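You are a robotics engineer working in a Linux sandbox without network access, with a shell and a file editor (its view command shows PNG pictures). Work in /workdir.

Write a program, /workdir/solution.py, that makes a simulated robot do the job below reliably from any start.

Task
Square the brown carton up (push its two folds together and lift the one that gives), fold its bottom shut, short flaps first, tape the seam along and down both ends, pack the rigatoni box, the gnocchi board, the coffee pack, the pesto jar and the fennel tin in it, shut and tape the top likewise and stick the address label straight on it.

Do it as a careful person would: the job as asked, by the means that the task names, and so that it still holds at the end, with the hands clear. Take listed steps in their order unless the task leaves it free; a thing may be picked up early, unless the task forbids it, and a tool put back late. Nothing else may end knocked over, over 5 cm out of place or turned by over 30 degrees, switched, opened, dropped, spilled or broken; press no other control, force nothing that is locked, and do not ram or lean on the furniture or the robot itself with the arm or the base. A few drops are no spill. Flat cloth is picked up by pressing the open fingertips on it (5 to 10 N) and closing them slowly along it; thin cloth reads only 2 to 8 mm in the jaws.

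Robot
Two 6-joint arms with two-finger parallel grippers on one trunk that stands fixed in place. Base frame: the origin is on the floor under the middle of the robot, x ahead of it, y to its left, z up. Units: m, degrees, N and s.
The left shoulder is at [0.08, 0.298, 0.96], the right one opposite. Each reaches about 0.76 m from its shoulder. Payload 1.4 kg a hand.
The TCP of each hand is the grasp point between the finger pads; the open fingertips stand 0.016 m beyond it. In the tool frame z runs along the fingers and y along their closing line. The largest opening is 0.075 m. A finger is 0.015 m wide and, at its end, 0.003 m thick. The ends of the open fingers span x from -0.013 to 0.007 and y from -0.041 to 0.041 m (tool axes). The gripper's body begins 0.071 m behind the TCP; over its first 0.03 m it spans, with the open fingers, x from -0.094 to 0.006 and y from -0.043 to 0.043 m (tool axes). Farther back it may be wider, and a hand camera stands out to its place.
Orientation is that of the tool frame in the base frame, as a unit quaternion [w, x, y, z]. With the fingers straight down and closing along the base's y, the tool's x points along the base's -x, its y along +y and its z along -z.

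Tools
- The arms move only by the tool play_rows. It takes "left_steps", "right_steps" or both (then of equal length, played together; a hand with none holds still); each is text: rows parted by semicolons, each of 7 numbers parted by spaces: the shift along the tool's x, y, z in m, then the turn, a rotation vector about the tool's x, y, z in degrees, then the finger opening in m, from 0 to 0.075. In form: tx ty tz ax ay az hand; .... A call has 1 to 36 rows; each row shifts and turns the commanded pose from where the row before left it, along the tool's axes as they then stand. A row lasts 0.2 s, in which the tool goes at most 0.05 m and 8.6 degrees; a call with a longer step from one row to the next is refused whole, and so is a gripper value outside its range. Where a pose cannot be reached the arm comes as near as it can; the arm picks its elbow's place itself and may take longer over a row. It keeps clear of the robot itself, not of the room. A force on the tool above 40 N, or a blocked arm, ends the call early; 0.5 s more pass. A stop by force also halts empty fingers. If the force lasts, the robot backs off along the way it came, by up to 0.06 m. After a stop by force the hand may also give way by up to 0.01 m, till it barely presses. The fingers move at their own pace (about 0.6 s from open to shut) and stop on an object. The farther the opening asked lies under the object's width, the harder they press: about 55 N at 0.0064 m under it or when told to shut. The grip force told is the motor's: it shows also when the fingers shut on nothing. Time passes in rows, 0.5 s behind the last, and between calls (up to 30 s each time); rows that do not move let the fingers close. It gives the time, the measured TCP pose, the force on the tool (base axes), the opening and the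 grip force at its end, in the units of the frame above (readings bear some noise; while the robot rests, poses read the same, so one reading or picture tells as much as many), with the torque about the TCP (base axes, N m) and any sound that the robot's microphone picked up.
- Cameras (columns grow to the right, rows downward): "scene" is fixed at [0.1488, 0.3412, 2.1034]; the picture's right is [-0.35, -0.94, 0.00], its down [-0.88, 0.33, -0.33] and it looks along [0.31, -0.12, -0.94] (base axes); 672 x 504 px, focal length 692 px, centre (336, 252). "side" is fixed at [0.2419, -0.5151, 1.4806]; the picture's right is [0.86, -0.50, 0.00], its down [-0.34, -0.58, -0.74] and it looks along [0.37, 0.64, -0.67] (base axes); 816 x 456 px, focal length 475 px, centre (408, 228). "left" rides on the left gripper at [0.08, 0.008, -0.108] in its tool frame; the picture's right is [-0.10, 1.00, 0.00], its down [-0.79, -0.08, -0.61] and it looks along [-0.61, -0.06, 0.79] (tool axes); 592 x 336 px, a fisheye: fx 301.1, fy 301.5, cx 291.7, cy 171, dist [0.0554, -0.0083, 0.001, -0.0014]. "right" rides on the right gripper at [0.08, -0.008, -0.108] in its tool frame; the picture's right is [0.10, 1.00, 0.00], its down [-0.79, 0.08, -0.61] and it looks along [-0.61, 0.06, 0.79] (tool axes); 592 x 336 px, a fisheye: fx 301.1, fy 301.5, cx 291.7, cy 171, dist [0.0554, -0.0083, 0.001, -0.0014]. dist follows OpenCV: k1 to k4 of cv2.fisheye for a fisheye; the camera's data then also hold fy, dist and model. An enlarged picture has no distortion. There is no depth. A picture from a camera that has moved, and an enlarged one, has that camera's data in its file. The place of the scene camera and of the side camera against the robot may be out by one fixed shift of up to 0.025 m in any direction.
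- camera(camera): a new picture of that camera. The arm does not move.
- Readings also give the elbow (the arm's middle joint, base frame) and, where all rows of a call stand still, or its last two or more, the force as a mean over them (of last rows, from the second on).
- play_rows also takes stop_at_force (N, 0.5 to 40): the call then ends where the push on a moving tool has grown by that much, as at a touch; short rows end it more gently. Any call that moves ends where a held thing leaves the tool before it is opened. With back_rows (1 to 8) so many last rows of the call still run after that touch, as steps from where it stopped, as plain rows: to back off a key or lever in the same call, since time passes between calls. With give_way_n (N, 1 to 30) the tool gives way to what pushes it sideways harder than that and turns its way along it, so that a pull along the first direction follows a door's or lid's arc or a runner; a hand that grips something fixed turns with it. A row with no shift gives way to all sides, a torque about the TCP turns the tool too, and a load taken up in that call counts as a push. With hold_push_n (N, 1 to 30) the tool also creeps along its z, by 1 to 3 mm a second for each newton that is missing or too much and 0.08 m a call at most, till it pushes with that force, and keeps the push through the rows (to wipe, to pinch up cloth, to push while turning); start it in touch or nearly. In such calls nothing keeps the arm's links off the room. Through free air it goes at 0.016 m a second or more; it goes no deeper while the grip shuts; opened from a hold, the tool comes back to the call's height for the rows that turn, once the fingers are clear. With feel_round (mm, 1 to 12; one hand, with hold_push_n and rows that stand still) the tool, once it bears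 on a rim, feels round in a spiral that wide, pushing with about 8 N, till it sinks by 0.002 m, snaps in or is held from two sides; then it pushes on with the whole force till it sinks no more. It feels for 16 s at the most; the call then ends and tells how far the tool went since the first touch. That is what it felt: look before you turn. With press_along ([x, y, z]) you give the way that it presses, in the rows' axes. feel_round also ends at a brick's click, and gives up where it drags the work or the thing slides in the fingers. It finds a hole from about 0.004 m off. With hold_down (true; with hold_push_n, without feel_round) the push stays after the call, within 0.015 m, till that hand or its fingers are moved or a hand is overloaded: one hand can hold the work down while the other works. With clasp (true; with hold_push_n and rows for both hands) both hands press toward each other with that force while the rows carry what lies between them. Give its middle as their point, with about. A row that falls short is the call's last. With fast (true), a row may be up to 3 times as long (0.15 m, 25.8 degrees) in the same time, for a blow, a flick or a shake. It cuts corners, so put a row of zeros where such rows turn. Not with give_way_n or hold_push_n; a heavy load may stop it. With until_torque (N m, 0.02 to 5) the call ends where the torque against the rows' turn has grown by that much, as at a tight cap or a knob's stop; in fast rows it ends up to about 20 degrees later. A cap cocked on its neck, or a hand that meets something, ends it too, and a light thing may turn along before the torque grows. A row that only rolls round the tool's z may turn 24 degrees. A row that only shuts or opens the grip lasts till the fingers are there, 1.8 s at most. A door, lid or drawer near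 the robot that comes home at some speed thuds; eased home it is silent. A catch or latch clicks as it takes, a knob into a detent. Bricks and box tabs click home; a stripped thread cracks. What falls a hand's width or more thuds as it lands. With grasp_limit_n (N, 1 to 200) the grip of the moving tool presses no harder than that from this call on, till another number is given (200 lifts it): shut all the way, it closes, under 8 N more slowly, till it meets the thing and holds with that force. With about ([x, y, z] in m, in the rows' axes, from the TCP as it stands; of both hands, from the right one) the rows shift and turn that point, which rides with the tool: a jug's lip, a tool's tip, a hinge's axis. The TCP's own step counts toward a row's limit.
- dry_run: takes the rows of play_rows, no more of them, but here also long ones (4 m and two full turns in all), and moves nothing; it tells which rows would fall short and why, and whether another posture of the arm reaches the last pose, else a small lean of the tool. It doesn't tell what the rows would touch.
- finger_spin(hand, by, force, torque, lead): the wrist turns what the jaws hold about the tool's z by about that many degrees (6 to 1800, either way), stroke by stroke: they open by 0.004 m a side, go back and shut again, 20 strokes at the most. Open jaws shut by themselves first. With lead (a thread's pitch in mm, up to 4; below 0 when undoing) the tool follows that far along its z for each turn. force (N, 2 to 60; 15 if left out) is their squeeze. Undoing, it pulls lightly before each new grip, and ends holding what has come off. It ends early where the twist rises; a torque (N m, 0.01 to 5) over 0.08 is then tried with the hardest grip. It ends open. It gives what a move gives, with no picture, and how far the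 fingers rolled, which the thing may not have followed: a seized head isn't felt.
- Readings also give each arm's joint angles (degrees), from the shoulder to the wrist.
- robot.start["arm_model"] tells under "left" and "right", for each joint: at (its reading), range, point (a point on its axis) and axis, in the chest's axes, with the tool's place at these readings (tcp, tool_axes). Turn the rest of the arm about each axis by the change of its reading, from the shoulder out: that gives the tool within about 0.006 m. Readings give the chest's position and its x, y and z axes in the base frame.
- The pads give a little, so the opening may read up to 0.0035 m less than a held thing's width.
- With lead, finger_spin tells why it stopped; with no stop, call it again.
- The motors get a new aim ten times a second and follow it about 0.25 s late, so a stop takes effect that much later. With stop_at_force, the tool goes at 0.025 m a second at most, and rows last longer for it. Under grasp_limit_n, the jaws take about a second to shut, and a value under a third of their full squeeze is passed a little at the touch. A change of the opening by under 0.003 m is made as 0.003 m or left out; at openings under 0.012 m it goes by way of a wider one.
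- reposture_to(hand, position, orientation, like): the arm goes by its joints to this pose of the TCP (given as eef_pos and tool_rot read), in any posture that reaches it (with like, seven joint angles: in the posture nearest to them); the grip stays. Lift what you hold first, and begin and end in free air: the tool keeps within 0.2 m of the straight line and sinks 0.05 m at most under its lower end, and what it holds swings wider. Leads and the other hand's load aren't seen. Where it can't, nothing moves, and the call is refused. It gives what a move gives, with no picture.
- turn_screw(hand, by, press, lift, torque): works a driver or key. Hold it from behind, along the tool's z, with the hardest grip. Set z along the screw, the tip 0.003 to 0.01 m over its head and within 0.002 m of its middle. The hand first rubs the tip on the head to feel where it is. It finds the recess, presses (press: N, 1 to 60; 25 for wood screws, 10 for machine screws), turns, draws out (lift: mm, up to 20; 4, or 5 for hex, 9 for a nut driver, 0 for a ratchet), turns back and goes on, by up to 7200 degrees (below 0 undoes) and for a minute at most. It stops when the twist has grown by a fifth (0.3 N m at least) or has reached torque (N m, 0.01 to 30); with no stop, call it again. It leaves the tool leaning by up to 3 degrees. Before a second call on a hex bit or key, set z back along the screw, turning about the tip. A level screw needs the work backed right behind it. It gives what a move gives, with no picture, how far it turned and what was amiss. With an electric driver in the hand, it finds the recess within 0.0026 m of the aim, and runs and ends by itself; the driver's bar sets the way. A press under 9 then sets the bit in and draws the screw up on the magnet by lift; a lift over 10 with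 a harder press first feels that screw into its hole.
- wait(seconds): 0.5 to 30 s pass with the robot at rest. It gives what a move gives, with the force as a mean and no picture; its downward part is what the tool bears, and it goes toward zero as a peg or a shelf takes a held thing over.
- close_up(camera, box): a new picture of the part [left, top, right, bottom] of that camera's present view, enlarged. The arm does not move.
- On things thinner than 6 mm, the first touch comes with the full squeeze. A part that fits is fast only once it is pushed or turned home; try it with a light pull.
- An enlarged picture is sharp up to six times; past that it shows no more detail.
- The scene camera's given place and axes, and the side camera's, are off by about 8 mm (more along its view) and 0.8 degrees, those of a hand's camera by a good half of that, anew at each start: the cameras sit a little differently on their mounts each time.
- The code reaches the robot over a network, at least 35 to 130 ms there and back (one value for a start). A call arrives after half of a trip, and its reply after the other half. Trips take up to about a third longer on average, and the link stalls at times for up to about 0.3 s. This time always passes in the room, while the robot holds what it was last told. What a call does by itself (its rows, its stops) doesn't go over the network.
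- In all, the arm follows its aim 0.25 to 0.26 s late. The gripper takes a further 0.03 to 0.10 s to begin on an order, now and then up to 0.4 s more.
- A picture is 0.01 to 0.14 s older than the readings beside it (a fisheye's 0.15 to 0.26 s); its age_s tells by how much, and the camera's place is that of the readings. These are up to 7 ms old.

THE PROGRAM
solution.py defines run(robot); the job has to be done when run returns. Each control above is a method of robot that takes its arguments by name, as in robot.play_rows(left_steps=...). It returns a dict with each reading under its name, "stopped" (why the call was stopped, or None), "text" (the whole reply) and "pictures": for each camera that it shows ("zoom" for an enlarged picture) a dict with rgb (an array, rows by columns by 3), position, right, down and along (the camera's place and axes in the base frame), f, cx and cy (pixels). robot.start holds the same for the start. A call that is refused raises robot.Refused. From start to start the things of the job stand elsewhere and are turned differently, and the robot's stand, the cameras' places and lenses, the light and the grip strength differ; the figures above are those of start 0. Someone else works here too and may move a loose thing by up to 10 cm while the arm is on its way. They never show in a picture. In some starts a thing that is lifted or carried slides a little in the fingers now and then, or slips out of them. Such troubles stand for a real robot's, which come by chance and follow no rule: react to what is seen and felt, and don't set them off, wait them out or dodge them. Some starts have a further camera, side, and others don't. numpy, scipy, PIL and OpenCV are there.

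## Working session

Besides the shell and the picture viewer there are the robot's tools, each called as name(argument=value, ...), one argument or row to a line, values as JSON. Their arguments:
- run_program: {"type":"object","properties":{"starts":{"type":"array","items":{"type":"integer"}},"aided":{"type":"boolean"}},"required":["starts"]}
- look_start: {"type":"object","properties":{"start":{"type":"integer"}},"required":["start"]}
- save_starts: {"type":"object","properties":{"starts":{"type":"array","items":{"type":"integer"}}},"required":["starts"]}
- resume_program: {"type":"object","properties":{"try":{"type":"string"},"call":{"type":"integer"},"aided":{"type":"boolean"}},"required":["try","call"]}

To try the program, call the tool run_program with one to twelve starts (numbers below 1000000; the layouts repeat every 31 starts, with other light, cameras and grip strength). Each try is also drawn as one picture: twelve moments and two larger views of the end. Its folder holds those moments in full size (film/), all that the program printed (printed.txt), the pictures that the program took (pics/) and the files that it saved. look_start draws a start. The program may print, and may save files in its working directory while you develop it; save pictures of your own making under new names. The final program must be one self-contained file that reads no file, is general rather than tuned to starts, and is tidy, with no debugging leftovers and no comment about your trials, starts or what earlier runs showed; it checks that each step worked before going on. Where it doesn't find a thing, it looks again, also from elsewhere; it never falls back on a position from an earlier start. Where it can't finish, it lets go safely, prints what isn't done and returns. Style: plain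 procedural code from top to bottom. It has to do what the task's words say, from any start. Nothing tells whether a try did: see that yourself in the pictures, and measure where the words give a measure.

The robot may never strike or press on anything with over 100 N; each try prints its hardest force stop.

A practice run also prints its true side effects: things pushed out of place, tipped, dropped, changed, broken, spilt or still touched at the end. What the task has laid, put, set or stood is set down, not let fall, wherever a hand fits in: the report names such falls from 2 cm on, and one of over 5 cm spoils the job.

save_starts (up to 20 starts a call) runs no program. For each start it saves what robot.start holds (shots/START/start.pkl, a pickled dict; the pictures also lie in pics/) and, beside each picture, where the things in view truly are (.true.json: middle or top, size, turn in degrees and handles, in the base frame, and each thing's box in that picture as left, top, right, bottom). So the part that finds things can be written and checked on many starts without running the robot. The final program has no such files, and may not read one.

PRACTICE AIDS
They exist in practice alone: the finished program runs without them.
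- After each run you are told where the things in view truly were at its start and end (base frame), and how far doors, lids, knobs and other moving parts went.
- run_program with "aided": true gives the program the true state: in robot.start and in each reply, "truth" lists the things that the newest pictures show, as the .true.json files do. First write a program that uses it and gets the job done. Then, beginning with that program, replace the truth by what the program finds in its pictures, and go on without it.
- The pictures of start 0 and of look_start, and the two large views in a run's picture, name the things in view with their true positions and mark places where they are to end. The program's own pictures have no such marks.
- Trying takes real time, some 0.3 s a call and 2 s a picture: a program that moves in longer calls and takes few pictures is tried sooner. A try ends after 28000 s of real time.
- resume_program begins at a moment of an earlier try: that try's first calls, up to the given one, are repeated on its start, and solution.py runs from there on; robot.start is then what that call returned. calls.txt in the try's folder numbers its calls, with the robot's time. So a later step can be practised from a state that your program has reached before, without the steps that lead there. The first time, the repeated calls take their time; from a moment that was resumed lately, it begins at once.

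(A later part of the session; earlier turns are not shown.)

```bash
cd /workdir; ls; cat parts.txt; wc -l kin.py mot.py see.py plan.py job.py pack.py; cat f4.py; cat f5.py; cat build.py
```

```text
a1.py
a2.py
a3.py
ana.py
bak1
bak2
bak3
bak4
build.py
cal.pkl
cal.py
cal2.pkl
cal2.py
cal3.py
cal4.py
col.py
dev.py
dry.py
dry2.py
e1.py
e10.py
e11.py
e12.py
e13.py
e14.py
e15.py
e16.py
e17.py
e18.py
e19.py
e2.py
e20.py
e21.py
e22.py
e23.py
e24.py
e25.py
e3.py
e4.py
e5.py
e6.py
e7.py
e8.py
e8b.py
e8c.py
e9.py
ed.py
f1.py
f2.py
f3.py
f4.py
f5.py
g1.py
g1d.py
gen.py
job.py
job_old.py
job_v2.py
job_v3.py
kin.py
l2.sh
lay.py
lg.sh
log.txt
mont.py
mot.py
pack.py
parts.txt
pics
plan.py
rs.sh
runs
see.py
sh.sh
shots
slot.py
solution.py
start0
t.py
t1.py
t2.sh
tab.py
tcal.pkl
tcal.py
tp.py
tr.sh
tsnd.py
util.py
v
vgood.py
vhov.py
vloc.py
vtape.py
x.py
kin.py mot.py see.py plan.py job.py pack.py
   100 kin.py
   216 mot.py
   413 see.py
   171 plan.py
   849 job.py
   408 pack.py
  2157 total
def main(robot):
    PEEK[0]=("hang","hooked","pinch","taken","label0","label1","label2","label3","half","down")
    whole(robot)
def main(robot):
    global is_taped
    PEEK[0]=("hang","hooked","half","down","slid","spread","wall")
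    inner=is_taped
    def is_taped(box):
        if inner(box): return True
        inspect(box,'bare%d'%NC[0])
        if not S.packed: raise Unfinished('bare')
    whole(robot)
import sys,base64,zlib,pickle,os,glob
# usage: build.py exp.py [run_start markname|call]...
parts=open('parts.txt').read().split()
s=''.join(open(f).read() for f in parts)+open('dev.py').read()
R={}
for run,at in zip(sys.argv[2::2],sys.argv[3::2]):
    d=glob.glob('runs/%03d_*'%int(run.split('_')[0]))
    d=[x for x in d if '_' not in run or x.endswith('start'+run.split('_')[1])][0]
    if at.isdigit():
        f=open(d+'/states.pkl','rb'); st=None
        while True:
            try: x=pickle.load(f)
            except EOFError: break
            if x[0]<=int(at): st=x
        b=pickle.dumps(st)
    else: b=open(d+'/mark_%s.pkl'%at,'rb').read()
    n=pickle.loads(b)[0]; t=[float(l.split()[1]) for l in open(d+'/calls.txt') if l.split() and l.split()[0]==str(n)]
    R[t[0] if t else 0]=base64.b64encode(zlib.compress(b)).decode(); print('resume',d,'at call',n,t)
s+='RESUME=%r\n'%R
s+=open('x.py').read()+open(sys.argv[1]).read()
compile(s,'solution.py','exec'); open('solution.py','w').write(s)
```

```bash
cd /workdir; cat dry.py; echo ------; cat dry2.py; echo -----; cat dev.py; echo ----; cat x.py | head -80
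```

```text
# kinematic dry run: dry.py exp.py [layouts]
import sys,os,pickle,json,glob,subprocess
import numpy as np
subprocess.run(['python3','build.py',sys.argv[1]]); src=open('solution.py').read()
def things(n):
    T={}
    for x in glob.glob('/workdir/shots/%d/pics/*.true.json'%n): T.update({t['name']:t for t in json.load(open(x))['things']})
    return T
exec(open('lay.py').read().split('def corners')[0].split('\n',1)[1].replace("'shots/","'/workdir/shots/"))
D="/tmp/dry%d"%os.getpid(); os.makedirs(D); os.chdir(D)
def vec(*a): return np.array(a,float)
for n in ([int(a) for a in sys.argv[2:]] or range(31)):
    G={}; exec(src,G); rz=G['rz']; Rot=G['Rot']; S=G['S']; T=things(n)
    for f in glob.glob('*'): os.remove(f)
    class Fake:
        Refused=KeyError
        def __init__(s):
            s.start=pickle.load(open('/workdir/shots/%d/start.pkl'%n,'rb')); s.r={k:v for k,v in s.start.items() if k not in('pictures','truth')}; s.r.update(text='',stopped=None)
        def play_rows(s,**a):
            for h in G['SIDE']:
                if h+'_steps' in a:
                    p,R=S.sent[h]; q=Rot.from_matrix(R).as_quat(); rows=a[h+'_steps'].split(';')
                    s.r[h+'_eef_pos']=list(p); s.r[h+'_tool_rot']=[q[3],*q[:3]]; s.r[h+'_grip_width']=float(rows[-1].split()[-1]) or 0.022
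            s.r['time_s']=round(s.r['time_s']+0.2*len(rows)+0.6,1); return dict(s.r)
        def wait(s,seconds): s.r['time_s']+=seconds; return dict(s.r)
    c=T['brown carton']; yaw=c['yaw']+90
    flat=G['lying'](vec(*c['centre'])-0.085*rz(yaw)@G['Y'],yaw,2)
    lab=T['address label']; edge={0:.32,3:.315,5:.165,7:.21,9:.22,10:.27,14:.365,19:.18,24:.16,28:.215}.get(n,max(0.16,min(c['centre'][0]-0.17,lab['centre'][0]-0.42)))
    def study():
        G['play']({h:G['joint_path'](h,G['REST']) for h in G['SIDE']}); S.gauge=(np.eye(3),0,0)
        k=[len(G['study_postures'](h,flat)) for h in G['SIDE']] if os.environ.get('POST') else [10]
        if min(k)<10: G['log']('postures',k)
        return flat
    def survey(b):
        S.roller=-G['GUN_GRASP'].T@G['HANDLE']; S.edge=edge; S.goods={g:G['Find'](vec(*T[g]['centre'][:2],0.74+T[g]['size'][2]),T[g]['yaw'],2) for g in G['GOODS']}
        S.label=G['Find'](vec(*lab['centre']),lab['yaw']+90,2); S.gun=G['Find'](vec(edge+0.25,min(-0.36,max(-0.51,c['centre'][1]-0.41)),0.792),10,2)
        S.bounds=vec(max(0.68,S.edge+0.46),0.44); G['widen_bounds']()
    def locate(*guesses):
        box=guesses[0]; G['watch'](box); G['log']('at','%.0f,%.0f/%.0f'%(*G['middle_of'](box)[:2]*100,G['heading'](box.F))) if np.abs(box.c-getattr(S,'was',0)).max()>0.001 else 0; S.was=box.c; S.around=[G['carton_block'](box)]; return G['Fit'](1,box,G['shape_of'](box))
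    def find_gun(close): G['look_at']('right',S.gun.p+vec(-0.07,-0.012,0),0.29,(-80,100),S.around); return S.gun
    G.update(study_carton=study,survey=survey,locate=locate,find_gun=find_gun,snap=lambda *a,**k:None,peek=lambda *a,**k:None,mark=lambda *a:None,feel=lambda *a,**k:0.012,effort=lambda h:S.cmd[h].push,snapshot=lambda:0)
    if os.path.exists('/workdir/dry2.py'): exec(open('/workdir/dry2.py').read())
    G['run'](Fake())
    L=open('log.txt').read().split('\n'); W={}
    for l in L:
        if l.startswith('EASED'):
            w=l.split(); k=w[1][0]+':'+w[3][:8]; v=(int(w[-2][:-3]),int(w[-1][:-2])); W[k]=tuple(np.maximum(W.get(k,(0,0)),v))
    if len(sys.argv)==3: print('\n'.join(L))
    else: print(n,' '.join(l[3:].replace('  ',' ') for l in L if l.startswith('at ')),'|',' '.join('%s %d/%d'%(k,*v) for k,v in W.items() if k[2:]!='watch' and v[0]+v[1]>11),' '.join(l[5:] for l in L if l.startswith('plan') or l.startswith('room') and int(l.split()[1])>int(l.split()[2])),*[l for l in L if not l.startswith(('l ','r ','handle','sunk','left','plan','END','EASED','at ','survey','gun','END','drop','edge','far wall','  short','  long',' c','cut','again','hover','w ','in ','label','stuck','spot','room','up','on ','over','back','still','marks'))])
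------
def find_goods(box,errands): G['go_to_rest'](); return [n for n in G['GOODS'] if n not in S.packed]
def find_label(pic,p,half,level):
    if level>0.83: return G['Find'](p,G['heading'](S.box.F)+90,2)
    return G['Find'](vec(*lab['centre']),G['wrap'](2*lab['yaw']+180)/2,2 if half!=0.01 else 0)
def find_gun(close):
    if close: G['look_at']('right',S.gun.p+vec(-0.07,-0.032,0),0.32,(-80,100),S.around)
    return S.gun
_sv=G['survey']
def survey2(b): _sv(b); S.gun_home=S.gun
G.update(find_goods=find_goods,fit_carton=lambda p,b:G['Fit'](1,b,0),find_good=lambda pic,n,p,*a,**k:G['Find'](p,0,2),packed=lambda p:0,versus=lambda *a:'',shot=lambda *a,**k:0,
  find_label=find_label,find_handle=lambda pic,p:G['Find'](p-rz(10)@vec(.128,.024,0),10,2),find_gun=find_gun,survey=survey2,is_taped=lambda b:1,

  width=lambda h:{'take_good':0.05,'take_label':0}.get(sys._getframe(1).f_code.co_name,0.022))
_c=G['call']
def call(*a,**k): r=_c(*a,**k); S.snapped=True; return r
G['call']=call
G['pose']=lambda h:S.cmd[h][:2] if hasattr(S,'cmd') else G['read_pose'](h)
-----

import time, pickle, base64, zlib, traceback
from PIL import Image
np.set_printoptions(precision=3, suppress=True, linewidth=200)
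NC=[0]; TRUTH={}; WARNED={}; PEEK=[()]; NP=[0]; PICS0={}
def log(*a):
    with open('log.txt','a') as f: print(*a,file=f)
def print(*a,file=None,_p=print):
    if file is None: log('PRINT',NC[0],*a); _p(*a)
    else: _p(*a,file=file)
def force(hand): return vec(*S.last.get(hand+'_mean force', S.last[hand+'_ft_force']))
_call=call
def call(tool,**args):
    t=time.time()
    r=_call(tool,**args); NC[0]+=1
    with open('trace.txt','a') as f:
        s='%d %s t=%s real=%.1f '%(NC[0],tool,S.last['time_s'],time.time()-t)+str({k:v for k,v in args.items() if not k.endswith('_steps')})
        for h in SIDE:
            if h+'_steps' in args:
                p,R=pose(h); s+='\n    %s cmd %s err %s rot %s ff %s F %s w %.4f q %s'%(h[0],contact(h,S.cmd[h]).round(3),((contact(h)-contact(h,S.cmd[h]))*1000).round(0),turn_of(R@S.cmd[h][1].T).round(0),S.cmd[h].push.round(0),force(h).round(0),width(h),S.last[h+'_joint angles'])
        extra=[l for l in r['text'].split('\n') if l and not l.startswith(('left_','right_','chest','time_s','right joints allow','left joints allow','stops so far','head pan'))]
        if tool not in('camera','close_up') and (extra or r['stopped']):
            s+='\n    !! %s %s'%(r['stopped'],extra)
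            if r['stopped'] or any(not e.startswith('heard: rip') for e in extra): log('!!',NC[0],(r['stopped'] or ' | '.join(extra))[:110])
        print(s,file=f)
    if 'truth' in r: TRUTH.update({t['name']:dict(t,call=NC[0]) for t in r['truth']})
    return r
def plain(v):
    if isinstance(v,tuple) and type(v).__name__=='Good': return ('GD',[(d,k) for d in('GOODS','TOPPLED') for k,x in globals()[d].items() if x is v][0])
    if isinstance(v,tuple) and hasattr(v,'_fields'): return ('NT',type(v).__name__,tuple(v))
    if isinstance(v,dict): return {k:(np.zeros(x.shape[:2]+(0,),np.uint8) if k in('rgb','red') else plain(x)) for k,x in v.items()}
    return v
def unplain(v):
    if isinstance(v,tuple) and len(v)==2 and isinstance(v[0],str) and v[0]=='GD': return globals()[v[1][0]][v[1][1]]
    if isinstance(v,tuple) and len(v)==3 and isinstance(v[0],str) and v[0]=='NT': return globals()[v[1]](*v[2])
    if isinstance(v,dict): return {k:unplain(x) for k,x in v.items()}
    return v
def snapshot():
    if not PICS0: PICS0.update(plain(S.robot.start['pictures']))
    return NC[0],{k:plain(v) for k,v in S.__dict__.items() if k not in('robot','last')},PICS0,TRUTH
_play=play
def play(*a,**k):
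    try: _play(*a,**k)
    except Stopped:
        peek('STOP',1); raise
    with open('states.pkl','ab') as f: pickle.dump(snapshot(),f)
def save(pic,name):
    Image.fromarray(np.ascontiguousarray(pic['rgb'])).save(name+'.png')
    pickle.dump({k:v for k,v in pic.items() if k!='rgb'},open(name+'.pkl','wb'))
def shot(name,cam,P=None,half=0.2):
    snapshot(); cam=cam if cam in PICS0 else 'scene'; full=PICS0[cam]
    if P is None or cam in SIDE: p=call('camera',camera=cam)['pictures'][cam]
    else:
        H,W=full['rgb'].shape[:2]; u,v=np.clip(project(full,P),20,(W-20,H-20)); r=half*full['f']/np.linalg.norm(P-full['position'])
        p=call('close_up',camera=cam,box=[int(max(0,u-r)),int(max(0,v-r*H/W)),int(min(W,u+r)),int(min(H,v+r*H/W))])['pictures']['zoom']
    save(p,name); return p
def mark(name):
    pickle.dump(snapshot(),open('mark_%s.pkl'%name,'wb')); log('<%s %d %.0fs>'%(name,NC[0],S.last['time_s']))
def restore(robot):
    n,d,p,t=pickle.loads(zlib.decompress(base64.b64decode(RESUME[min(RESUME,key=lambda t:abs(t-robot.start.get('time_s',0)))])))
    NC[0]=n; S.heard=""; S.firmer=0; S.shapes=dict(GOODS); S.gun_taken=False; S.carried=None; S.__dict__.update(unplain(d)); PICS0.update(p); TRUTH.update(t); S.robot=robot
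    S.last=robot.start; S.gun_home=getattr(S,'gun_home',S.gun)
    if 'left_eef_pos' not in S.last: call('wait',seconds=0.5)
def truly(name):
    t=TRUTH.get(name); return t and t['call']>NC[0]-3 and Find(gauge(t['centre']),t['yaw']+bearing(S.gauge[0]@X),t['tilt'])
def versus(name,at,odd=0):
    t=truly(name)
    if odd and at.score>1.42 and (not t or np.linalg.norm((at.p-t.p)[:2])<0.008): return ''
    return '%s %.2f'%(name[:3],at.score)+(' e%s %.0f'%(((at.p-t.p)[:2]*1000).round(0),wrap(2*(at.yaw-t.yaw))/2) if t else '')
def inspect(box,tag):
    shot(tag+'_l','left'); shot(tag+'_r','right'); shot(tag+'_s','scene',box.c,0.18)
def angles():
    return ' '.join('%s=%.0f'%(''.join(w[0] for w in n.split()[2:]),t['now']) for n,t in sorted(TRUTH.items()) if 'now' in t and t['call']>NC[0]-4 and (abs(t['now'])>1.5) and not n.endswith(('left wall','back wall')))
_eased=eased
def eased(hand,p,R,spare=3.0):
    p1,R1=_eased(hand,p,R,spare); d=np.linalg.norm(turn_of(R1@R.T)); e=np.linalg.norm(p1+R1@S.point[hand]-p-R@S.point[hand])*1000
    if d+e>8 and d+e>WARNED.get((hand,NC[0]),(0,))[0]: WARNED[hand,NC[0]]=(d+e,'%s %s %s %.0fdeg %.0fmm'%([f.name for f in traceback.extract_stack() if f.name not in('play','command','eased','travel','swing_path','guide','<genexpr>','<dictcomp>')][-1],p.round(2),solve_arm(hand,p,R)[0].round(0),d,e))
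    return p1,R1
def peek(n,always=0,c=None,half=0.36):
    NP[0]+=1
    if always or PEEK[0] is None or n in PEEK[0]:
        shot('p%03d_%s'%(NC[0],n),'side',getattr(S,'focus',vec(0.42,-0.07,0.86)) if c is None else c,half); log('%d:%s'%(NC[0],n),*([angles()] if always else []))
def gauge(p):
    G,a,b=S.gauge; return b+G@(vec(*p)-a)
_study_carton=study_carton
def study_carton():
    snapshot(); TRUTH.update({t['name']:dict(t,call=0) for t in S.robot.start.get('truth',[])})
    box=_study_carton(); S.gauge=(np.eye(3),ZERO,ZERO)
    if 'brown carton' in TRUTH:
        c=TRUTH['brown carton']; F=rz(c['yaw']+90); S.gauge=(rz(heading(box.F))@F.T,vec(*c['centre'][:2],0)-0.085*F@Y,middle_of(box)*vec(1,1,0))
    log('cal',(S.gauge[2]-S.gauge[1])*1000,'%.1f'%bearing(S.gauge[0]@X),[S.errors[h][:6].round(1) for h in SIDE]); return box
_carton_pictures=carton_pictures; KEPT=[None]
def carton_pictures(box):
    KEPT[0]=_carton_pictures(box); return KEPT[0]
def packed(pic): return dict({k:v for k,v in pic.items() if k not in('raw','red')},rgb=cv2.imencode('.png',np.clip(np.where(pic['rgb']>0,np.maximum(pic['rgb'],2),0),0,255).astype(np.uint8))[1])
_locate=locate
def locate(*guesses):
    box=guesses[0]; s=''; tm=None; r=None
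    try: r=_locate(*guesses)
    finally: pickle.dump(([packed(p) for p in KEPT[0]],[tuple(b) for b in guesses],dict(TRUTH),S.gauge,NC[0]),open('loc_%03d.pkl'%NC[0],'wb'))
    m=middle_of(r.box); S.focus=m; k=[all(np.all(a==b) for a,b in zip(g[2:],r.box[2:])) and is_lying(g)==is_lying(r.box) for g in guesses].index(True)
    s='%.0f,%.0f/%.0f'%(*m[:2]*100,heading(r.box.F))+(' g%d'%k if k else '')+' s%.2f'%r.support
    if np.linalg.norm((r.box.c-box.c)[:2])>0.012: s+=' off %s'%((r.box.c-box.c)[:2]*1000).round(0)
    if abs(r.shape[0]-90)>6: s+=' a%.0f'%r.shape[0]
    if 0<r.box.upper[1]<90: s+=' %s'%r.shape[1:3].round(0)
    new={k:t for k,t in TRUTH.items() if t['call']>NC[0]-4}
    for p,q in (('brown carton','brown carton back wall'),('brown carton left wall','brown carton right wall')):
        if p in new and q in new: tm=gauge((vec(*new[p]['centre'])+new[q]['centre'])/2)
    if tm is not None and np.linalg.norm((m-tm)[:2])>0.004: s+=' ERR %s'%((m-tm)*1000).round(0)
    a=[w for w in angles().split() if not any(lo<=float(w.split('=')[1])<=hi for lo,hi in ((-4,4),(50,55),(85,93)))]
    log('L%d'%NC[0],s,*a); return r
EASY=dict(unclasp=26,clasp=26,take_good=27,stow=27)
def report():
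    W={}
    for k,v in WARNED.items(): W[k[0],v[1].split()[0]]=max(W.get((k[0],v[1].split()[0]),(0,)),(v[0],k[1],v[1]))
    for k,v in W.items():
        if k[1]!='watch' and v[0]>EASY.get(k[1],14): log('EASED',k[0],*v[1:])
    WARNED.clear()
whole=run
def run(robot):
    try: main(robot)
    except (Stopped,Unfinished) as e: log('FAIL',type(e).__name__,str(e)[:60],[f.name for f in traceback.extract_tb(e.__traceback__)][2:5])
    except Exception: log(traceback.format_exc()[-700:])
    report(); log('END',NC[0],S.last['time_s'])
----
```

```bash
cd /workdir; grep -n '^def ' job.py | tr '\n' ' '; echo; sed -n '/^def fetch_gun/,$p' job.py
```

```text
7:def need(result, what): 13:def doubt(place, name): 20:def both(pairs): 24:def put_back(hand): 35:def back_off(): 54:def unload(hand): 59:def tried(action, *args): 70:def study_postures(hand, box, count=10): 96:def study_carton(): 120:def hub_of(handle): 124:def find_gun(close): 142:def on_table(P): 147:def widen_bounds(): 154:def survey(box): 171:def at_left_fold(base, angle, newtons, off=0.0, up=0.0): 178:def toward_left_fold(base, angle): 182:def at_right_fold(base, gap, angle, newtons, lift=0.005, off=0.0, down=0.0): 189:def round_right_fold(base, angle, newtons=0.0, down=0.0, off=0.0, back=0.0): 196:def base_of(box): 201:def lying_on(base, angles): 205:def at_folds(box, along, off=0.0, up=0.0, newtons=0.0): 212:def slide_flat(box, shift, along): 222:def cramped(box): 231:def make_room(box, bother): 247:def feel_table(base): 258:def break_creases(base, gap): 278:def roomy_base(base, start): 288:def swing_walls(base, start, end): 311:def square_up(box): 330:def clasping(middle, yaw, pitches, half, newtons=0.0): 337:def easy_pitches(places, half, liked=35): 343:def over_clasp(point, yaw): 347:def clasp(point, yaw, pitches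, newtons): 353:def unclasp(point, yaw, pitches): 358:def shift_carton(box, goal): 371:def holding(box): 376:def bring_carton(box, goal): 390:def tipping(box, hold): 394:def tip_over(box, goal, hold): 409:def lying_spot(lower, hold): 413:def tipping_spot(): 417:def stand_up(box, goal, hold): 426:def stand_on_flaps(box): 440:def turn_upright(box): 456:def on_short_flap(box, hand, angle, newtons=0.0, off=0.0): 464:def on_short_flaps(box, angle, newtons=0.0, off=0.0): 468:def astride(box, lean, gap, up, along=0.085, down=0.0): 475:def on_long_flap(box, hand, angle, radius, along, off=0.0, push=ZERO): 488:def inside_long_flaps(box, across, up, newtons=0.0): 493:def spread_long_flaps(box): 502:def fold_short_flaps(box): 519:def lean_far_flap(box): 537:def flap_way(box, hand, angle, newtons=0.0, off=0.0): 543:def press_long_flap(box, hand, backing): 559:def fold_long_flaps(box): 578:def folding(box): 583:def fold_flaps(box): 605:def at_handle(gun, yaw, hand_yaw, up=0.0, grip=None, pivot=HUB, shift=ZERO): 611:def yaw_in_reach(gun, pivot=HUB): 620:def fetch_gun(): 645:def lay_gun_down(): 660:def return_gun(): 676:def gun_way(box, along, up, slope, forward=0.0, down=0.0): 684:def across_seam(box, up, grip, newtons=0.0, backing=0.0): 688:def beside_seam(box, up, newtons=0.0, forward=0.0): 692:def roller_along(box): 696:def hold_flaps(box): 706:def taping(box): 711:def press_firmer(): 715:def roll_on_wall(box): 735:def roll_along(box, places): 740:def roll_up(box): 760:def roll_down(box): 778:def lay_tape(box): 795:def cut_tape(box): 811:def is_taped(box): 822:def tape_seam(box, next_spot): 844:def tape_bottom(box): 848:def tape_top(box): 
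def fetch_gun():
    """Swings the handle round to where the wrist can take it, grips it and lifts the gun."""
    gun = find_gun(True)
    if np.linalg.norm(gun.p - S.gun.p) > 0.03 and not S.gun_taken:
        S.gun_home = gun
    S.gun, yaw, held = gun, gun.yaw, yaw_in_reach(gun)
    travel({"right": at_handle(gun, yaw, held - 3, 0.14, 0.07)}, rest=1)
    seen = hub_of(find_handle(snap("right"), gun.p))
    log('handle %.2f' % seen.score, ((seen.p - gun.p) @ rz(yaw) * 1000)[:2].round(0), wrap(seen.yaw - yaw), held - yaw)
    if seen.score < 0.9 or np.linalg.norm(seen.p - gun.p) > 0.014:
        doubt(gun.p, "tape gun")
    S.gun_taken = True
    creep = 0.00065 * np.clip(held - yaw - 17, -17, 17) * X
    play({"right": [at_handle(gun, yaw, held - 3, up, shift=creep) for up in (0.05, 0)]}, rest=1)
    play({"right": [at_handle(gun, turned, held, 0, grip, shift=creep)
                    for turned, grip in (((yaw + held) / 2, 0.05), (held, 0.035), (held, 0))]}, step=0.008, rest=4, grasp_limit_n=200)
    if not 0.018 < width("right") < 0.027:
        raise Stopped("the gun's handle is not in the jaws")
    S.point["right"] = S.roller = -GUN_GRASP.T @ HANDLE
    S.sources["right"] = S.cmd["right"]
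    S.load["right"] = (4.8, S.point["right"] + GUN_GRASP.T @ GUN_MASS)
    play({"right": [at_handle(gun, held, held, 0.05, shift=creep)]}, step=0.012)
    play({"right": [at_handle(gun, held, held, 0.24)]})


def lay_gun_down():
    """Sets the gun down at its own place and pushes its handle back round with the loose jaws."""
    def way(yaw, up=0.0, grip=None, aside=0.0):
        return at_handle(S.gun_home, yaw, held, up, grip, GUN_PIVOT, aside * Y)

    yaw, held = S.gun_home.yaw, yaw_in_reach(S.gun_home, GUN_PIVOT)
    slack = ramp(held - yaw, [0, 8], [0, 0.018])
    play({"right": swing_path("right", way(held, 0.24)) + [way(held, 0.04)]}, step=0.02, swing=5)
    play({"right": [way(held)]}, step=0.008, rest=1)
    unload("right")
    S.gun = S.gun_home
    play({"right": [way(held, 0, 0.03), way((yaw + held) / 2, 0, 0.04), way(yaw, 0, 0.05, slack), way(yaw, 0, 0.07)]}, step=0.008, rest=1)
    play({"right": [way(yaw, 0.05), way(yaw, 0.22)]})


def return_gun():
    """Puts the gun back till it is seen to lie where it lay."""
    for tries in range(4):
        if "right" in S.sources:
            tried(lay_gun_down)
        go_to_rest()
        S.gun = find_gun(False)
        log('back', ((S.gun.p - S.gun_home.p) * 1000)[:2].round(0), wrap(S.gun.yaw - S.gun_home.yaw))
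        if np.linalg.norm(S.gun.p - S.gun_home.p) < 0.035 and abs(wrap(S.gun.yaw - S.gun_home.yaw)) < 22:
            S.gun_taken = False
            return
        if tries < 3:
            tried(fetch_gun)
    print("Not done: the tape gun does not lie as it lay.")


def gun_way(box, along, up, slope, forward=0.0, down=0.0):
    """The roller's middle over the seam, with the handle raised by slope from the way that the tape is laid."""
    nose = box.F @ vec(0, -cos(slope), -sin(slope))
    axle = -box.F @ X
    R = np.column_stack([nose, np.cross(axle, nose), axle]) @ GUN_GRASP
    return Way(on(box, 0, along, up) - R @ S.roller, R, None, box.F @ vec(0, forward, -down))


def across_seam(box, up, grip, newtons=0.0, backing=0.0):
    return tip(on(box, 0, 0.085, up), box.F @ tool(-90, 40), grip, box.F @ vec(0, -backing, -newtons))


def beside_seam(box, up, newtons=0.0, forward=0.0):
    return tip(on(box, 0.064, 0, up), tool(-95, 65), 0, box.F @ vec(0, forward, -newtons))


def roller_along(box):
    return ((contact("right") - box.c) @ box.F)[1]


def hold_flaps(box):
    travel({"left": across_seam(box, 0.1, 0.07)})
    if box.upper == SHUT:
        play({"left": [across_seam(box, 0.025, 0.045)]})
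        play({"left": [across_seam(box, 0.003, 0.045, newtons) for newtons in (0, 18)]}, step=0.004, rest=2)
    else:
        play({"left": [across_seam(box, 0.06, 0.07)]})
        play({"left": [across_seam(box, 0.04, 0.07), across_seam(box, 0.02, 0.06, 10), across_seam(box, 0.003, 0.045, 20)]}, step=0.01, rest=2)


def taping(box):
    return [{"left": across_seam(box, 0.003, 0.045)}, {"left": beside_seam(box, 0.004)}] + [
        {"right": gun_way(box, *at)} for at in ((-0.155, 0.02, 95), (-0.155, -0.062, 103), (0.14, 0.012, 42), (0.14, -0.055, 42))]


def press_firmer():
    S.firmer = min(S.firmer + 2.5, 5)


def roll_on_wall(box):
    """Rolls up the right wall to just under its rim; again and more firmly, if the tape is not heard to unroll."""
    for _ in range(3):
        S.heard, newtons = "", 10 + S.firmer
        play({"right": [gun_way(box, -END - 0.02, -0.056, 103)]}, step=0.015)
        play({"right": [gun_way(box, -END, -0.056, 103, push) for push in (0, newtons)],
              "left": [S.cmd["left"], across_seam(box, 0.003, 0.045, 20, newtons - 4)]}, step=0.008, rest=1)
        S.into = box.F @ Y
        for up in (-0.048, -0.031, -0.014):
            if not -0.015 < roller_along(box) + END < 0.035:
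                raise Stopped("the roller does not meet the wall")
            guide("right", [gun_way(box, roller_along(box), up, 103, newtons)], step=0.008)
        log('edge %.0f' % (1000 * (roller_along(box) + END)), *['MUTE'] * ("rip" not in S.heard))
        if "rip" in S.heard:
            return
        press_firmer()
        play({"right": [gun_way(box, -END + off, -0.014, 103) for off in (0, -0.02)], "left": [across_seam(box, 0.003, 0.045, 20)]}, step=0.012)
    raise Stopped("the tape does not take on the wall")


def roll_along(box, places):
    """Rolls along the seam; the places are how far along and at what slope."""
    guide("right", [gun_way(box, along, TOP, slope, 0, 11 + 0.6 * S.firmer) for along, slope in places], step=0.012, swing=5)


def roll_up(box):
    """Rolls the tape up the right wall and over its rim, and notes how high the roller truly is. Gives how far the carton slid."""
    play({"right": swing_path("right", gun_way(box, -END - 0.02, TOP + 0.03, 90))}, step=0.03, swing=6)
    roll_on_wall(box)
    peek('wall')
    slid = np.clip(roller_along(box) + END - 0.008, -0.01, 0.02)
    climb = ((-0.004, 101, 5), (0.004, 99, 3), (0.012, 98, 2), (0.024, 96, 1))
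    play({"right": [gun_way(box, slid + 0.004 - END, *at) for at in climb]}, step=0.006)
    log('up', ((contact("right") - on(box, 0, slid - END, 0)) @ box.F * 1000).round(0))
    along = slid + 0.028 - END
    guide("right", [gun_way(box, along, 0.024, 96)], step=0.008)
    log('on', ((contact("right") - on(box, 0, slid - END, 0)) @ box.F * 1000).round(0))
    play({"right": [gun_way(box, along, TOP, 98, 1, 8)], "left": [across_seam(box, 0.003, 0.045, 20)]}, step=0.008)
    roll_along(box, [(along + by, 98) for by in (0.008, 0.028)])
    sunk = np.clip(on(box, 0, 0, TOP)[2] - contact("right")[2], -0.014, 0.014)
    log('sunk %.0f' % (1000 * sunk))
    S.point["right"] = S.roller = S.roller - sunk * GUN_GRASP.T @ X
    return slid


def roll_down(box):
    """Takes the roller over the left rim and rolls the tape down that wall."""
    play({"right": [gun_way(box, 0.113, TOP + 0.001, 42, 1)]}, step=0.006)
    for off in (0.008, 0.016, 0.024):
        play({"right": [gun_way(box, END + off, TOP - 0.002, 42, 1), gun_way(box, END + off, -0.013, 42, 0, 1)]}, step=0.006, rest=1)
        log('over', ((contact("right") - on(box, 0, END, 0)) @ box.F * 1000).round(0))
        if contact("right")[2] < box.c[2] - 0.004:
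            break
    peek('over')
    newtons = 7 + 0.5 * S.firmer
    play({"left": [beside_seam(box, 0.004, 22, newtons / 2)],
          "right": [gun_way(box, END - 0.006, -0.015, 42, 0, 1), gun_way(box, END, -0.017, 42, -newtons, 1)]}, step=0.007, rest=1)
    log('far wall', ((contact("right") - on(box, 0, END, 0)) @ box.F * 1000).round(0))
    S.into = -box.F @ Y
    guide("right", [gun_way(box, roller_along(box), up, 42, -newtons) for up in (-0.026, -0.04, -0.054)], step=0.008)
    peek('down')


def lay_tape(box):
    """Rolls the tape up the right wall, along the seam and down the left wall, and cuts it."""
    hold_flaps(box)
    box = box._replace(c=on(box, 0, roll_up(box), 0))
    roll_along(box, [(along, 98) for along in (-0.054, -0.031, -0.008, 0.015)])
    peek('half')
    play({"left": [across_seam(box, 0.003, 0.045), across_seam(box, 0.04, 0.045), drawn_back(across_seam(box, 0.05, 0), 0.06),
                   beside_seam(box, 0.08)._replace(p=beside_seam(box, 0.08).p + 0.18 * Y)]}, step=0.025)
    roll_along(box, ((0.04, 85), (0.063, 70), (0.085, 55), (0.103, 44), (0.111, 42)))
    log('end', ((contact("right") - on(box, 0, 0.111, TOP)) @ box.F * 1000).round(0))
    peek('top')
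    play({"left": [beside_seam(box, 0.04), beside_seam(box, 0.012)]})
    play({"left": [beside_seam(box, 0.004), beside_seam(box, 0.004, 22)]}, step=0.01)
    roll_down(box)
    cut_tape(box)


def cut_tape(box):
    """Tips the gun till its blade is heard to go through the tape, and takes both hands off the carton."""
    S.heard, wall = "", roller_along(box)
    for off, up, slope, push in ((0.002, -0.056, 52, 4), (0.004, -0.058, 58, 2), (0.008, -0.06, 64, 0), (0.014, -0.062, 70, 0),
                                 (0.035, -0.07, 70, 0), (0.06, -0.075, 70, 0)):
        play({"right": [gun_way(box, wall + off, up, slope, -push)]}, step=0.006, swing=4, rest=1)
        if "snap" in S.heard:
            break
    else:
        raise Stopped("the tape is not cut")
    log('cut', slope, '%.0f' % (1000 * (wall - END)))
    play({"right": [gun_way(box, wall + max(off, 0.04), up + 0.01, 42), gun_way(box, wall + 0.05, 0.05, 50)]}, step=0.015)
    play({"left": [beside_seam(box, 0.004), beside_seam(box, 0.05), raised(drawn_back(beside_seam(box, 0.05), 0.15), 0.05)]})
    play({"right": [gun_way(box, 0.05, 0.1, 70)]})


def is_taped(box):
    """Whether tape is seen all along the seam and well down both ends."""
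    watch(box)
    scene, *hands = carton_pictures(box)
    top = tape_marks(scene, box, [(along, CARD) for along in np.linspace(-0.11, 0.11, 12)])
    ends = [tape_marks(pic, box, [(s * (HALF_LONG + 0.002), -down) for down in (0.012, 0.02, 0.028, 0.036)])
            for pic, s in zip(hands, SIDE.values())]
    log('marks', *[(100 * m).round().astype(int) for m in (np.sort(top)[:3], *ends)])
    return np.sort(top)[1] > 0.032 and np.min(ends) > 0.05


def tape_seam(box, next_spot):
    """Tapes the upper seam, puts the gun back, brings the carton to where it is needed next and looks at the tape."""
    strips = 0
    for _ in range(7):
        box = bring_carton(box, free_spot(standing((0.42, -0.12), 50, box.upper, box.lower), lambda at: taping(at) + holding(at), (0, 4)))
        mark('turn%d' % bool(S.packed))
        laid = tried(fetch_gun) and tried(lay_tape, box)
        if S.gun_taken:
            return_gun()
        box = locate(box._replace(upper=SHUT), box._replace(upper=SPRUNG)).box
        if box.upper == SHUT:
            box, strips = bring_carton(box, next_spot()), strips + laid
            if is_taped(box):
                return box
            if strips == 3:
                print("Not sure: the tape holds, but it is not seen all along the seam and down both ends.")
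                return box
        if laid:
            press_firmer()
    raise Unfinished("the tape does not hold the flaps")


def tape_bottom(box):
    return tape_seam(box, tipping_spot)


def tape_top(box):
    return tape_seam(box, labelling_spot)
```

```bash
cd /workdir; cat mot.py
```

```text
STIFFNESS = vec(380, 430, 230, 23, 13, 11)
TIP = vec(-0.003, 0.0, 0.016)
ZERO = np.zeros(3)
Way = namedtuple("Way", "p R grip push", defaults=(None, ZERO))


class State:
    """What the program knows: the robot, its last reply and the commanded poses."""


class Stopped(Exception):
    """A move did not get through."""


class Unfinished(Exception):
    """A step of the job cannot be done."""


S = State()


def read_pose(hand):
    w = S.last[hand + "_tool_rot"]
    return vec(*S.last[hand + "_eef_pos"]), Rot.from_quat([w[1], w[2], w[3], w[0]]).as_matrix()


def offset_pose(hand, p, R, offsets):
    """The pose that the tool has when the joints stand so many degrees further."""
    q = solve_arm(hand, p, R)[0]
    p0, R0 = arm_points(hand, q)[4:]
    p1, R1 = arm_points(hand, q + offsets)[4:]
    return p + p1 - p0, R1 @ R0.T @ R


def true_pose(hand, p, R, errors):
    """Where the tool is when it reads so. The errors begin with six of the joints and three of the arm's place."""
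    p, R = offset_pose(hand, p, R, errors[:6])
    return p + errors[6:9], R


def pose(hand):
    return true_pose(hand, *read_pose(hand), S.errors[hand])


def width(hand):
    return S.last[hand + "_grip_width"]


def call(tool, **args):
    reply = getattr(S.robot, tool)(**args)
    if "left_eef_pos" in reply:
        S.last = reply
    S.heard += "".join(line for line in reply["text"].splitlines() if line.startswith("heard"))
    return reply


def begin(robot):
    S.robot, S.last = robot, robot.start
    S.errors = {"left": np.zeros(15), "right": np.zeros(15), "scene": np.zeros(6)}
    S.white, S.adrift, S.sources, S.heard = {}, set(), {}, ""
    S.load = {h: (0.0, ZERO) for h in SIDE}
    S.point, S.into = {h: TIP for h in SIDE}, ZERO
    S.first = {h: read_pose(h) for h in SIDE}
    S.sent = dict(S.first)
    S.goods, S.shapes, S.packed, S.label, S.around, S.doubted = {}, dict(GOODS), [], None, [], ZERO
    S.gun, S.gun_home, S.gun_taken, S.firmer = None, None, False, 0
    S.edge, S.bounds = 0.0, vec(0.55, 0.44)
    S.cmd = {h: Way(*pose(h), 0.075) for h in SIDE}


def tool(azimuth, tilt=0.0, roll=0.0):
    """Tool axes: fingers down, leant by tilt so that they point along the azimuth, rolled about themselves."""
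    return rz(azimuth) @ ry(-tilt) @ DOWN @ rz(roll)


def tip(p, R, grip=None, push=ZERO):
    """The waypoint that puts the middle between the fingertips at p."""
    return Way(p - R @ TIP, R, grip, push)


def blend(a, b, t):
    return Way(a.p + t * (b.p - a.p), a.R @ turn(t * turn_of(a.R.T @ b.R)), b.grip, a.push + t * (b.push - a.push))


def eased(hand, p, R, spare=3.0):
    """The pose, turned about the working point or drawn in as little as keeps the joints off their ends."""
    point = p + R @ S.point[hand]
    for _ in range(40):
        q = solve_arm(hand, point - R @ S.point[hand], R)[0]
        allowed = np.clip(q, LIMITS[:, 0] + spare, LIMITS[:, 1] - spare)
        shoulder, _, pitch, _, _, R = arm_points(hand, allowed)
        if q[2] < 28:
            axis = np.cross(pitch - point, shoulder - point)
            if np.linalg.norm(axis) > 0.04:
                R = turn(unit(axis)) @ R
            else:
                point = point + 0.002 * unit(shoulder - point)
        elif np.abs(q - allowed).max() < 1:
            break
    return point - R @ S.point[hand], R


def command(hand, way):
    """The pose to ask for, so that the soft joints come to rest at the waypoint under its push and the load."""
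    bend = np.zeros(6)
    weight, centre = S.load[hand]
    if weight or way.push.any():
        q = solve_arm(hand, way.p, way.R)[0]
        near = [arm_points(hand, q + d)[4:] for d in np.vstack([np.zeros(6), 0.1 * np.eye(6)])]
        work = np.array([(p + R @ S.point[hand]) @ way.push + (p + R @ centre)[2] * weight for p, R in near])
        bend = np.degrees((work[1:] - work[0]) / np.radians(0.1) / STIFFNESS)
    errors = S.errors[hand]
    return eased(hand, *offset_pose(hand, way.p - errors[6:9], way.R, bend - errors[:6]))


def play(paths, step=0.03, swing=7.0, rest=0, **options):
    """Takes each hand through its list of waypoints; the lists run in step."""
    rows = {h: [] for h in paths}
    at = {h: S.cmd[h] for h in paths}
    sent = {h: S.sent[h] for h in paths}
    for k in range(max(len(w) for w in paths.values())):
        goal, n = {}, 1
        for h, ways in paths.items():
            g = Way(*ways[min(k, len(ways) - 1)])
            goal[h] = g._replace(grip=at[h].grip) if g.grip is None else g
            (p0, R0), sent[h] = sent[h], command(h, g)
            n = max(n, np.linalg.norm(sent[h][0] - p0) / step, np.linalg.norm(turn_of(R0.T @ sent[h][1])) / swing)
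        n = int(np.ceil(n - 1e-6))
        for h in paths:
            rows[h] += [blend(at[h], goal[h], (i + 1) / n) for i in range(n)]
        at = goal
    for h in rows:
        rows[h] += [rows[h][-1]] * rest
    for k in range(0, len(rows[h]), 36):
        for h in rows:
            text = []
            for way in rows[h][k:k + 36]:
                (p0, R0), (p1, R1) = S.sent[h], command(h, way)
                shift, spin = R0.T @ (p1 - p0), turn_of(R0.T @ R1)
                part = 1 / max(1.0, np.linalg.norm(shift) / 0.049, np.linalg.norm(spin) / 8.5)
                text.append("%.5f %.5f %.5f %.3f %.3f %.3f %.4f" % (*(part * shift), *(part * spin), way.grip))
                S.sent[h], S.cmd[h] = (p0 + R0 @ (part * shift), R0 @ turn(part * spin)), way
            options[h + "_steps"] = ";".join(text)
        reply = call("play_rows", **options)
        if reply["stopped"] or "out of reach" in reply["text"]:
            for h in SIDE:
                S.sent[h], S.cmd[h] = read_pose(h), Way(*pose(h), S.cmd[h].grip)
            S.adrift = set(SIDE)
            raise Stopped(reply["stopped"] or "out of reach")


def contact(hand, way=None):
    """Where the hand's working point is, or would be at a waypoint."""
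    p, R = pose(hand) if way is None else way[:2]
    return p + R @ S.point[hand]


def effort(hand):
    """The force that the working point exerts, judged by how far it lags behind its waypoint."""
    way = S.cmd[hand]
    q = solve_arm(hand, way.p, way.R)[0]
    near = np.array([contact(hand, arm_points(hand, q + d)[4:]) for d in np.vstack([np.zeros(6), 0.1 * np.eye(6)])])
    lever = (near[1:] - near[0]) / np.radians(0.1)
    softness = lever.T @ (lever / STIFFNESS[:, None]) + 0.0006 * np.eye(3)
    return way.push + np.linalg.solve(softness, contact(hand, way) - contact(hand))


def guide(hand, ways, most=3.0, **options):
    """Like play for one hand, but makes up for what holds it back. Along its push the hand follows the surface."""
    for way in ways:
        into, drag = unit(way.push), effort(hand)
        for normal in (S.into, into):
            drag = drag - normal * (normal @ drag)
        drag *= min(1.0, most / (np.linalg.norm(drag) + 1e-9))
        depth = np.clip(into @ (contact(hand) - contact(hand, way)), -0.012, 0.012) if S.into @ into > 0.9 else 0.0
        S.into = into
        play({hand: [way._replace(p=way.p + depth * into, push=way.push + drag)]}, **options)


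def raised(way, by, grip=None):
    return Way(way.p + by * Z, way.R, grip)


def drawn_back(way, by):
    return Way(way.p - by * way.R @ Z, way.R, way.grip)


def joint_path(hand, *postures):
    """Waypoints along which the joints turn evenly from one posture to the next."""
    postures = [solve_arm(hand, *S.cmd[hand][:2])[0], *postures]
    return [Way(*arm_points(hand, a + t * (b - a))[4:], 0.075)
            for a, b in zip(postures, postures[1:]) for t in np.linspace(0.25, 1, 4)]


def swing_path(hand, goal, start=None, n=6):
    """Waypoints along which the joints turn evenly. The working point goes round the shoulder and rises early or sinks late."""
    start, axis = start or S.cmd[hand], vec(0.06, 0.3 * SIDE[hand], 0)
    q0, q1 = (solve_arm(hand, *eased(hand, *way[:2]))[0] for way in (start, goal))
    a, b = (contact(hand, way) - axis for way in (start, goal))
    angle, ways = wrap(bearing(b) - bearing(a)), []
    for t in np.arange(1, n) / n:
        point = axis + rz(t * angle) @ (a + t * (rz(-angle) @ b - a)) + t * (1 - t) * abs(b[2] - a[2]) * Z
        R = arm_points(hand, q0 + t * (q1 - q0))[5]
        ways.append(Way(point - R @ S.point[hand], R, goal.grip))
    return ways + [goal]


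def travel(goals, rest=0):
    """Takes the hands through free air. One that was stopped on an earlier move is given its place afresh."""
    play({h: swing_path(h, way) for h, way in goals.items()}, step=0.035, rest=rest)
    for hand in S.adrift & set(goals):
        x, y, z, w = Rot.from_matrix(S.sent[hand][1]).as_quat().tolist()
        call("reposture_to", hand=hand, position=S.sent[hand][0].tolist(), orientation=[w, x, y, z])
        S.adrift.remove(hand)
```

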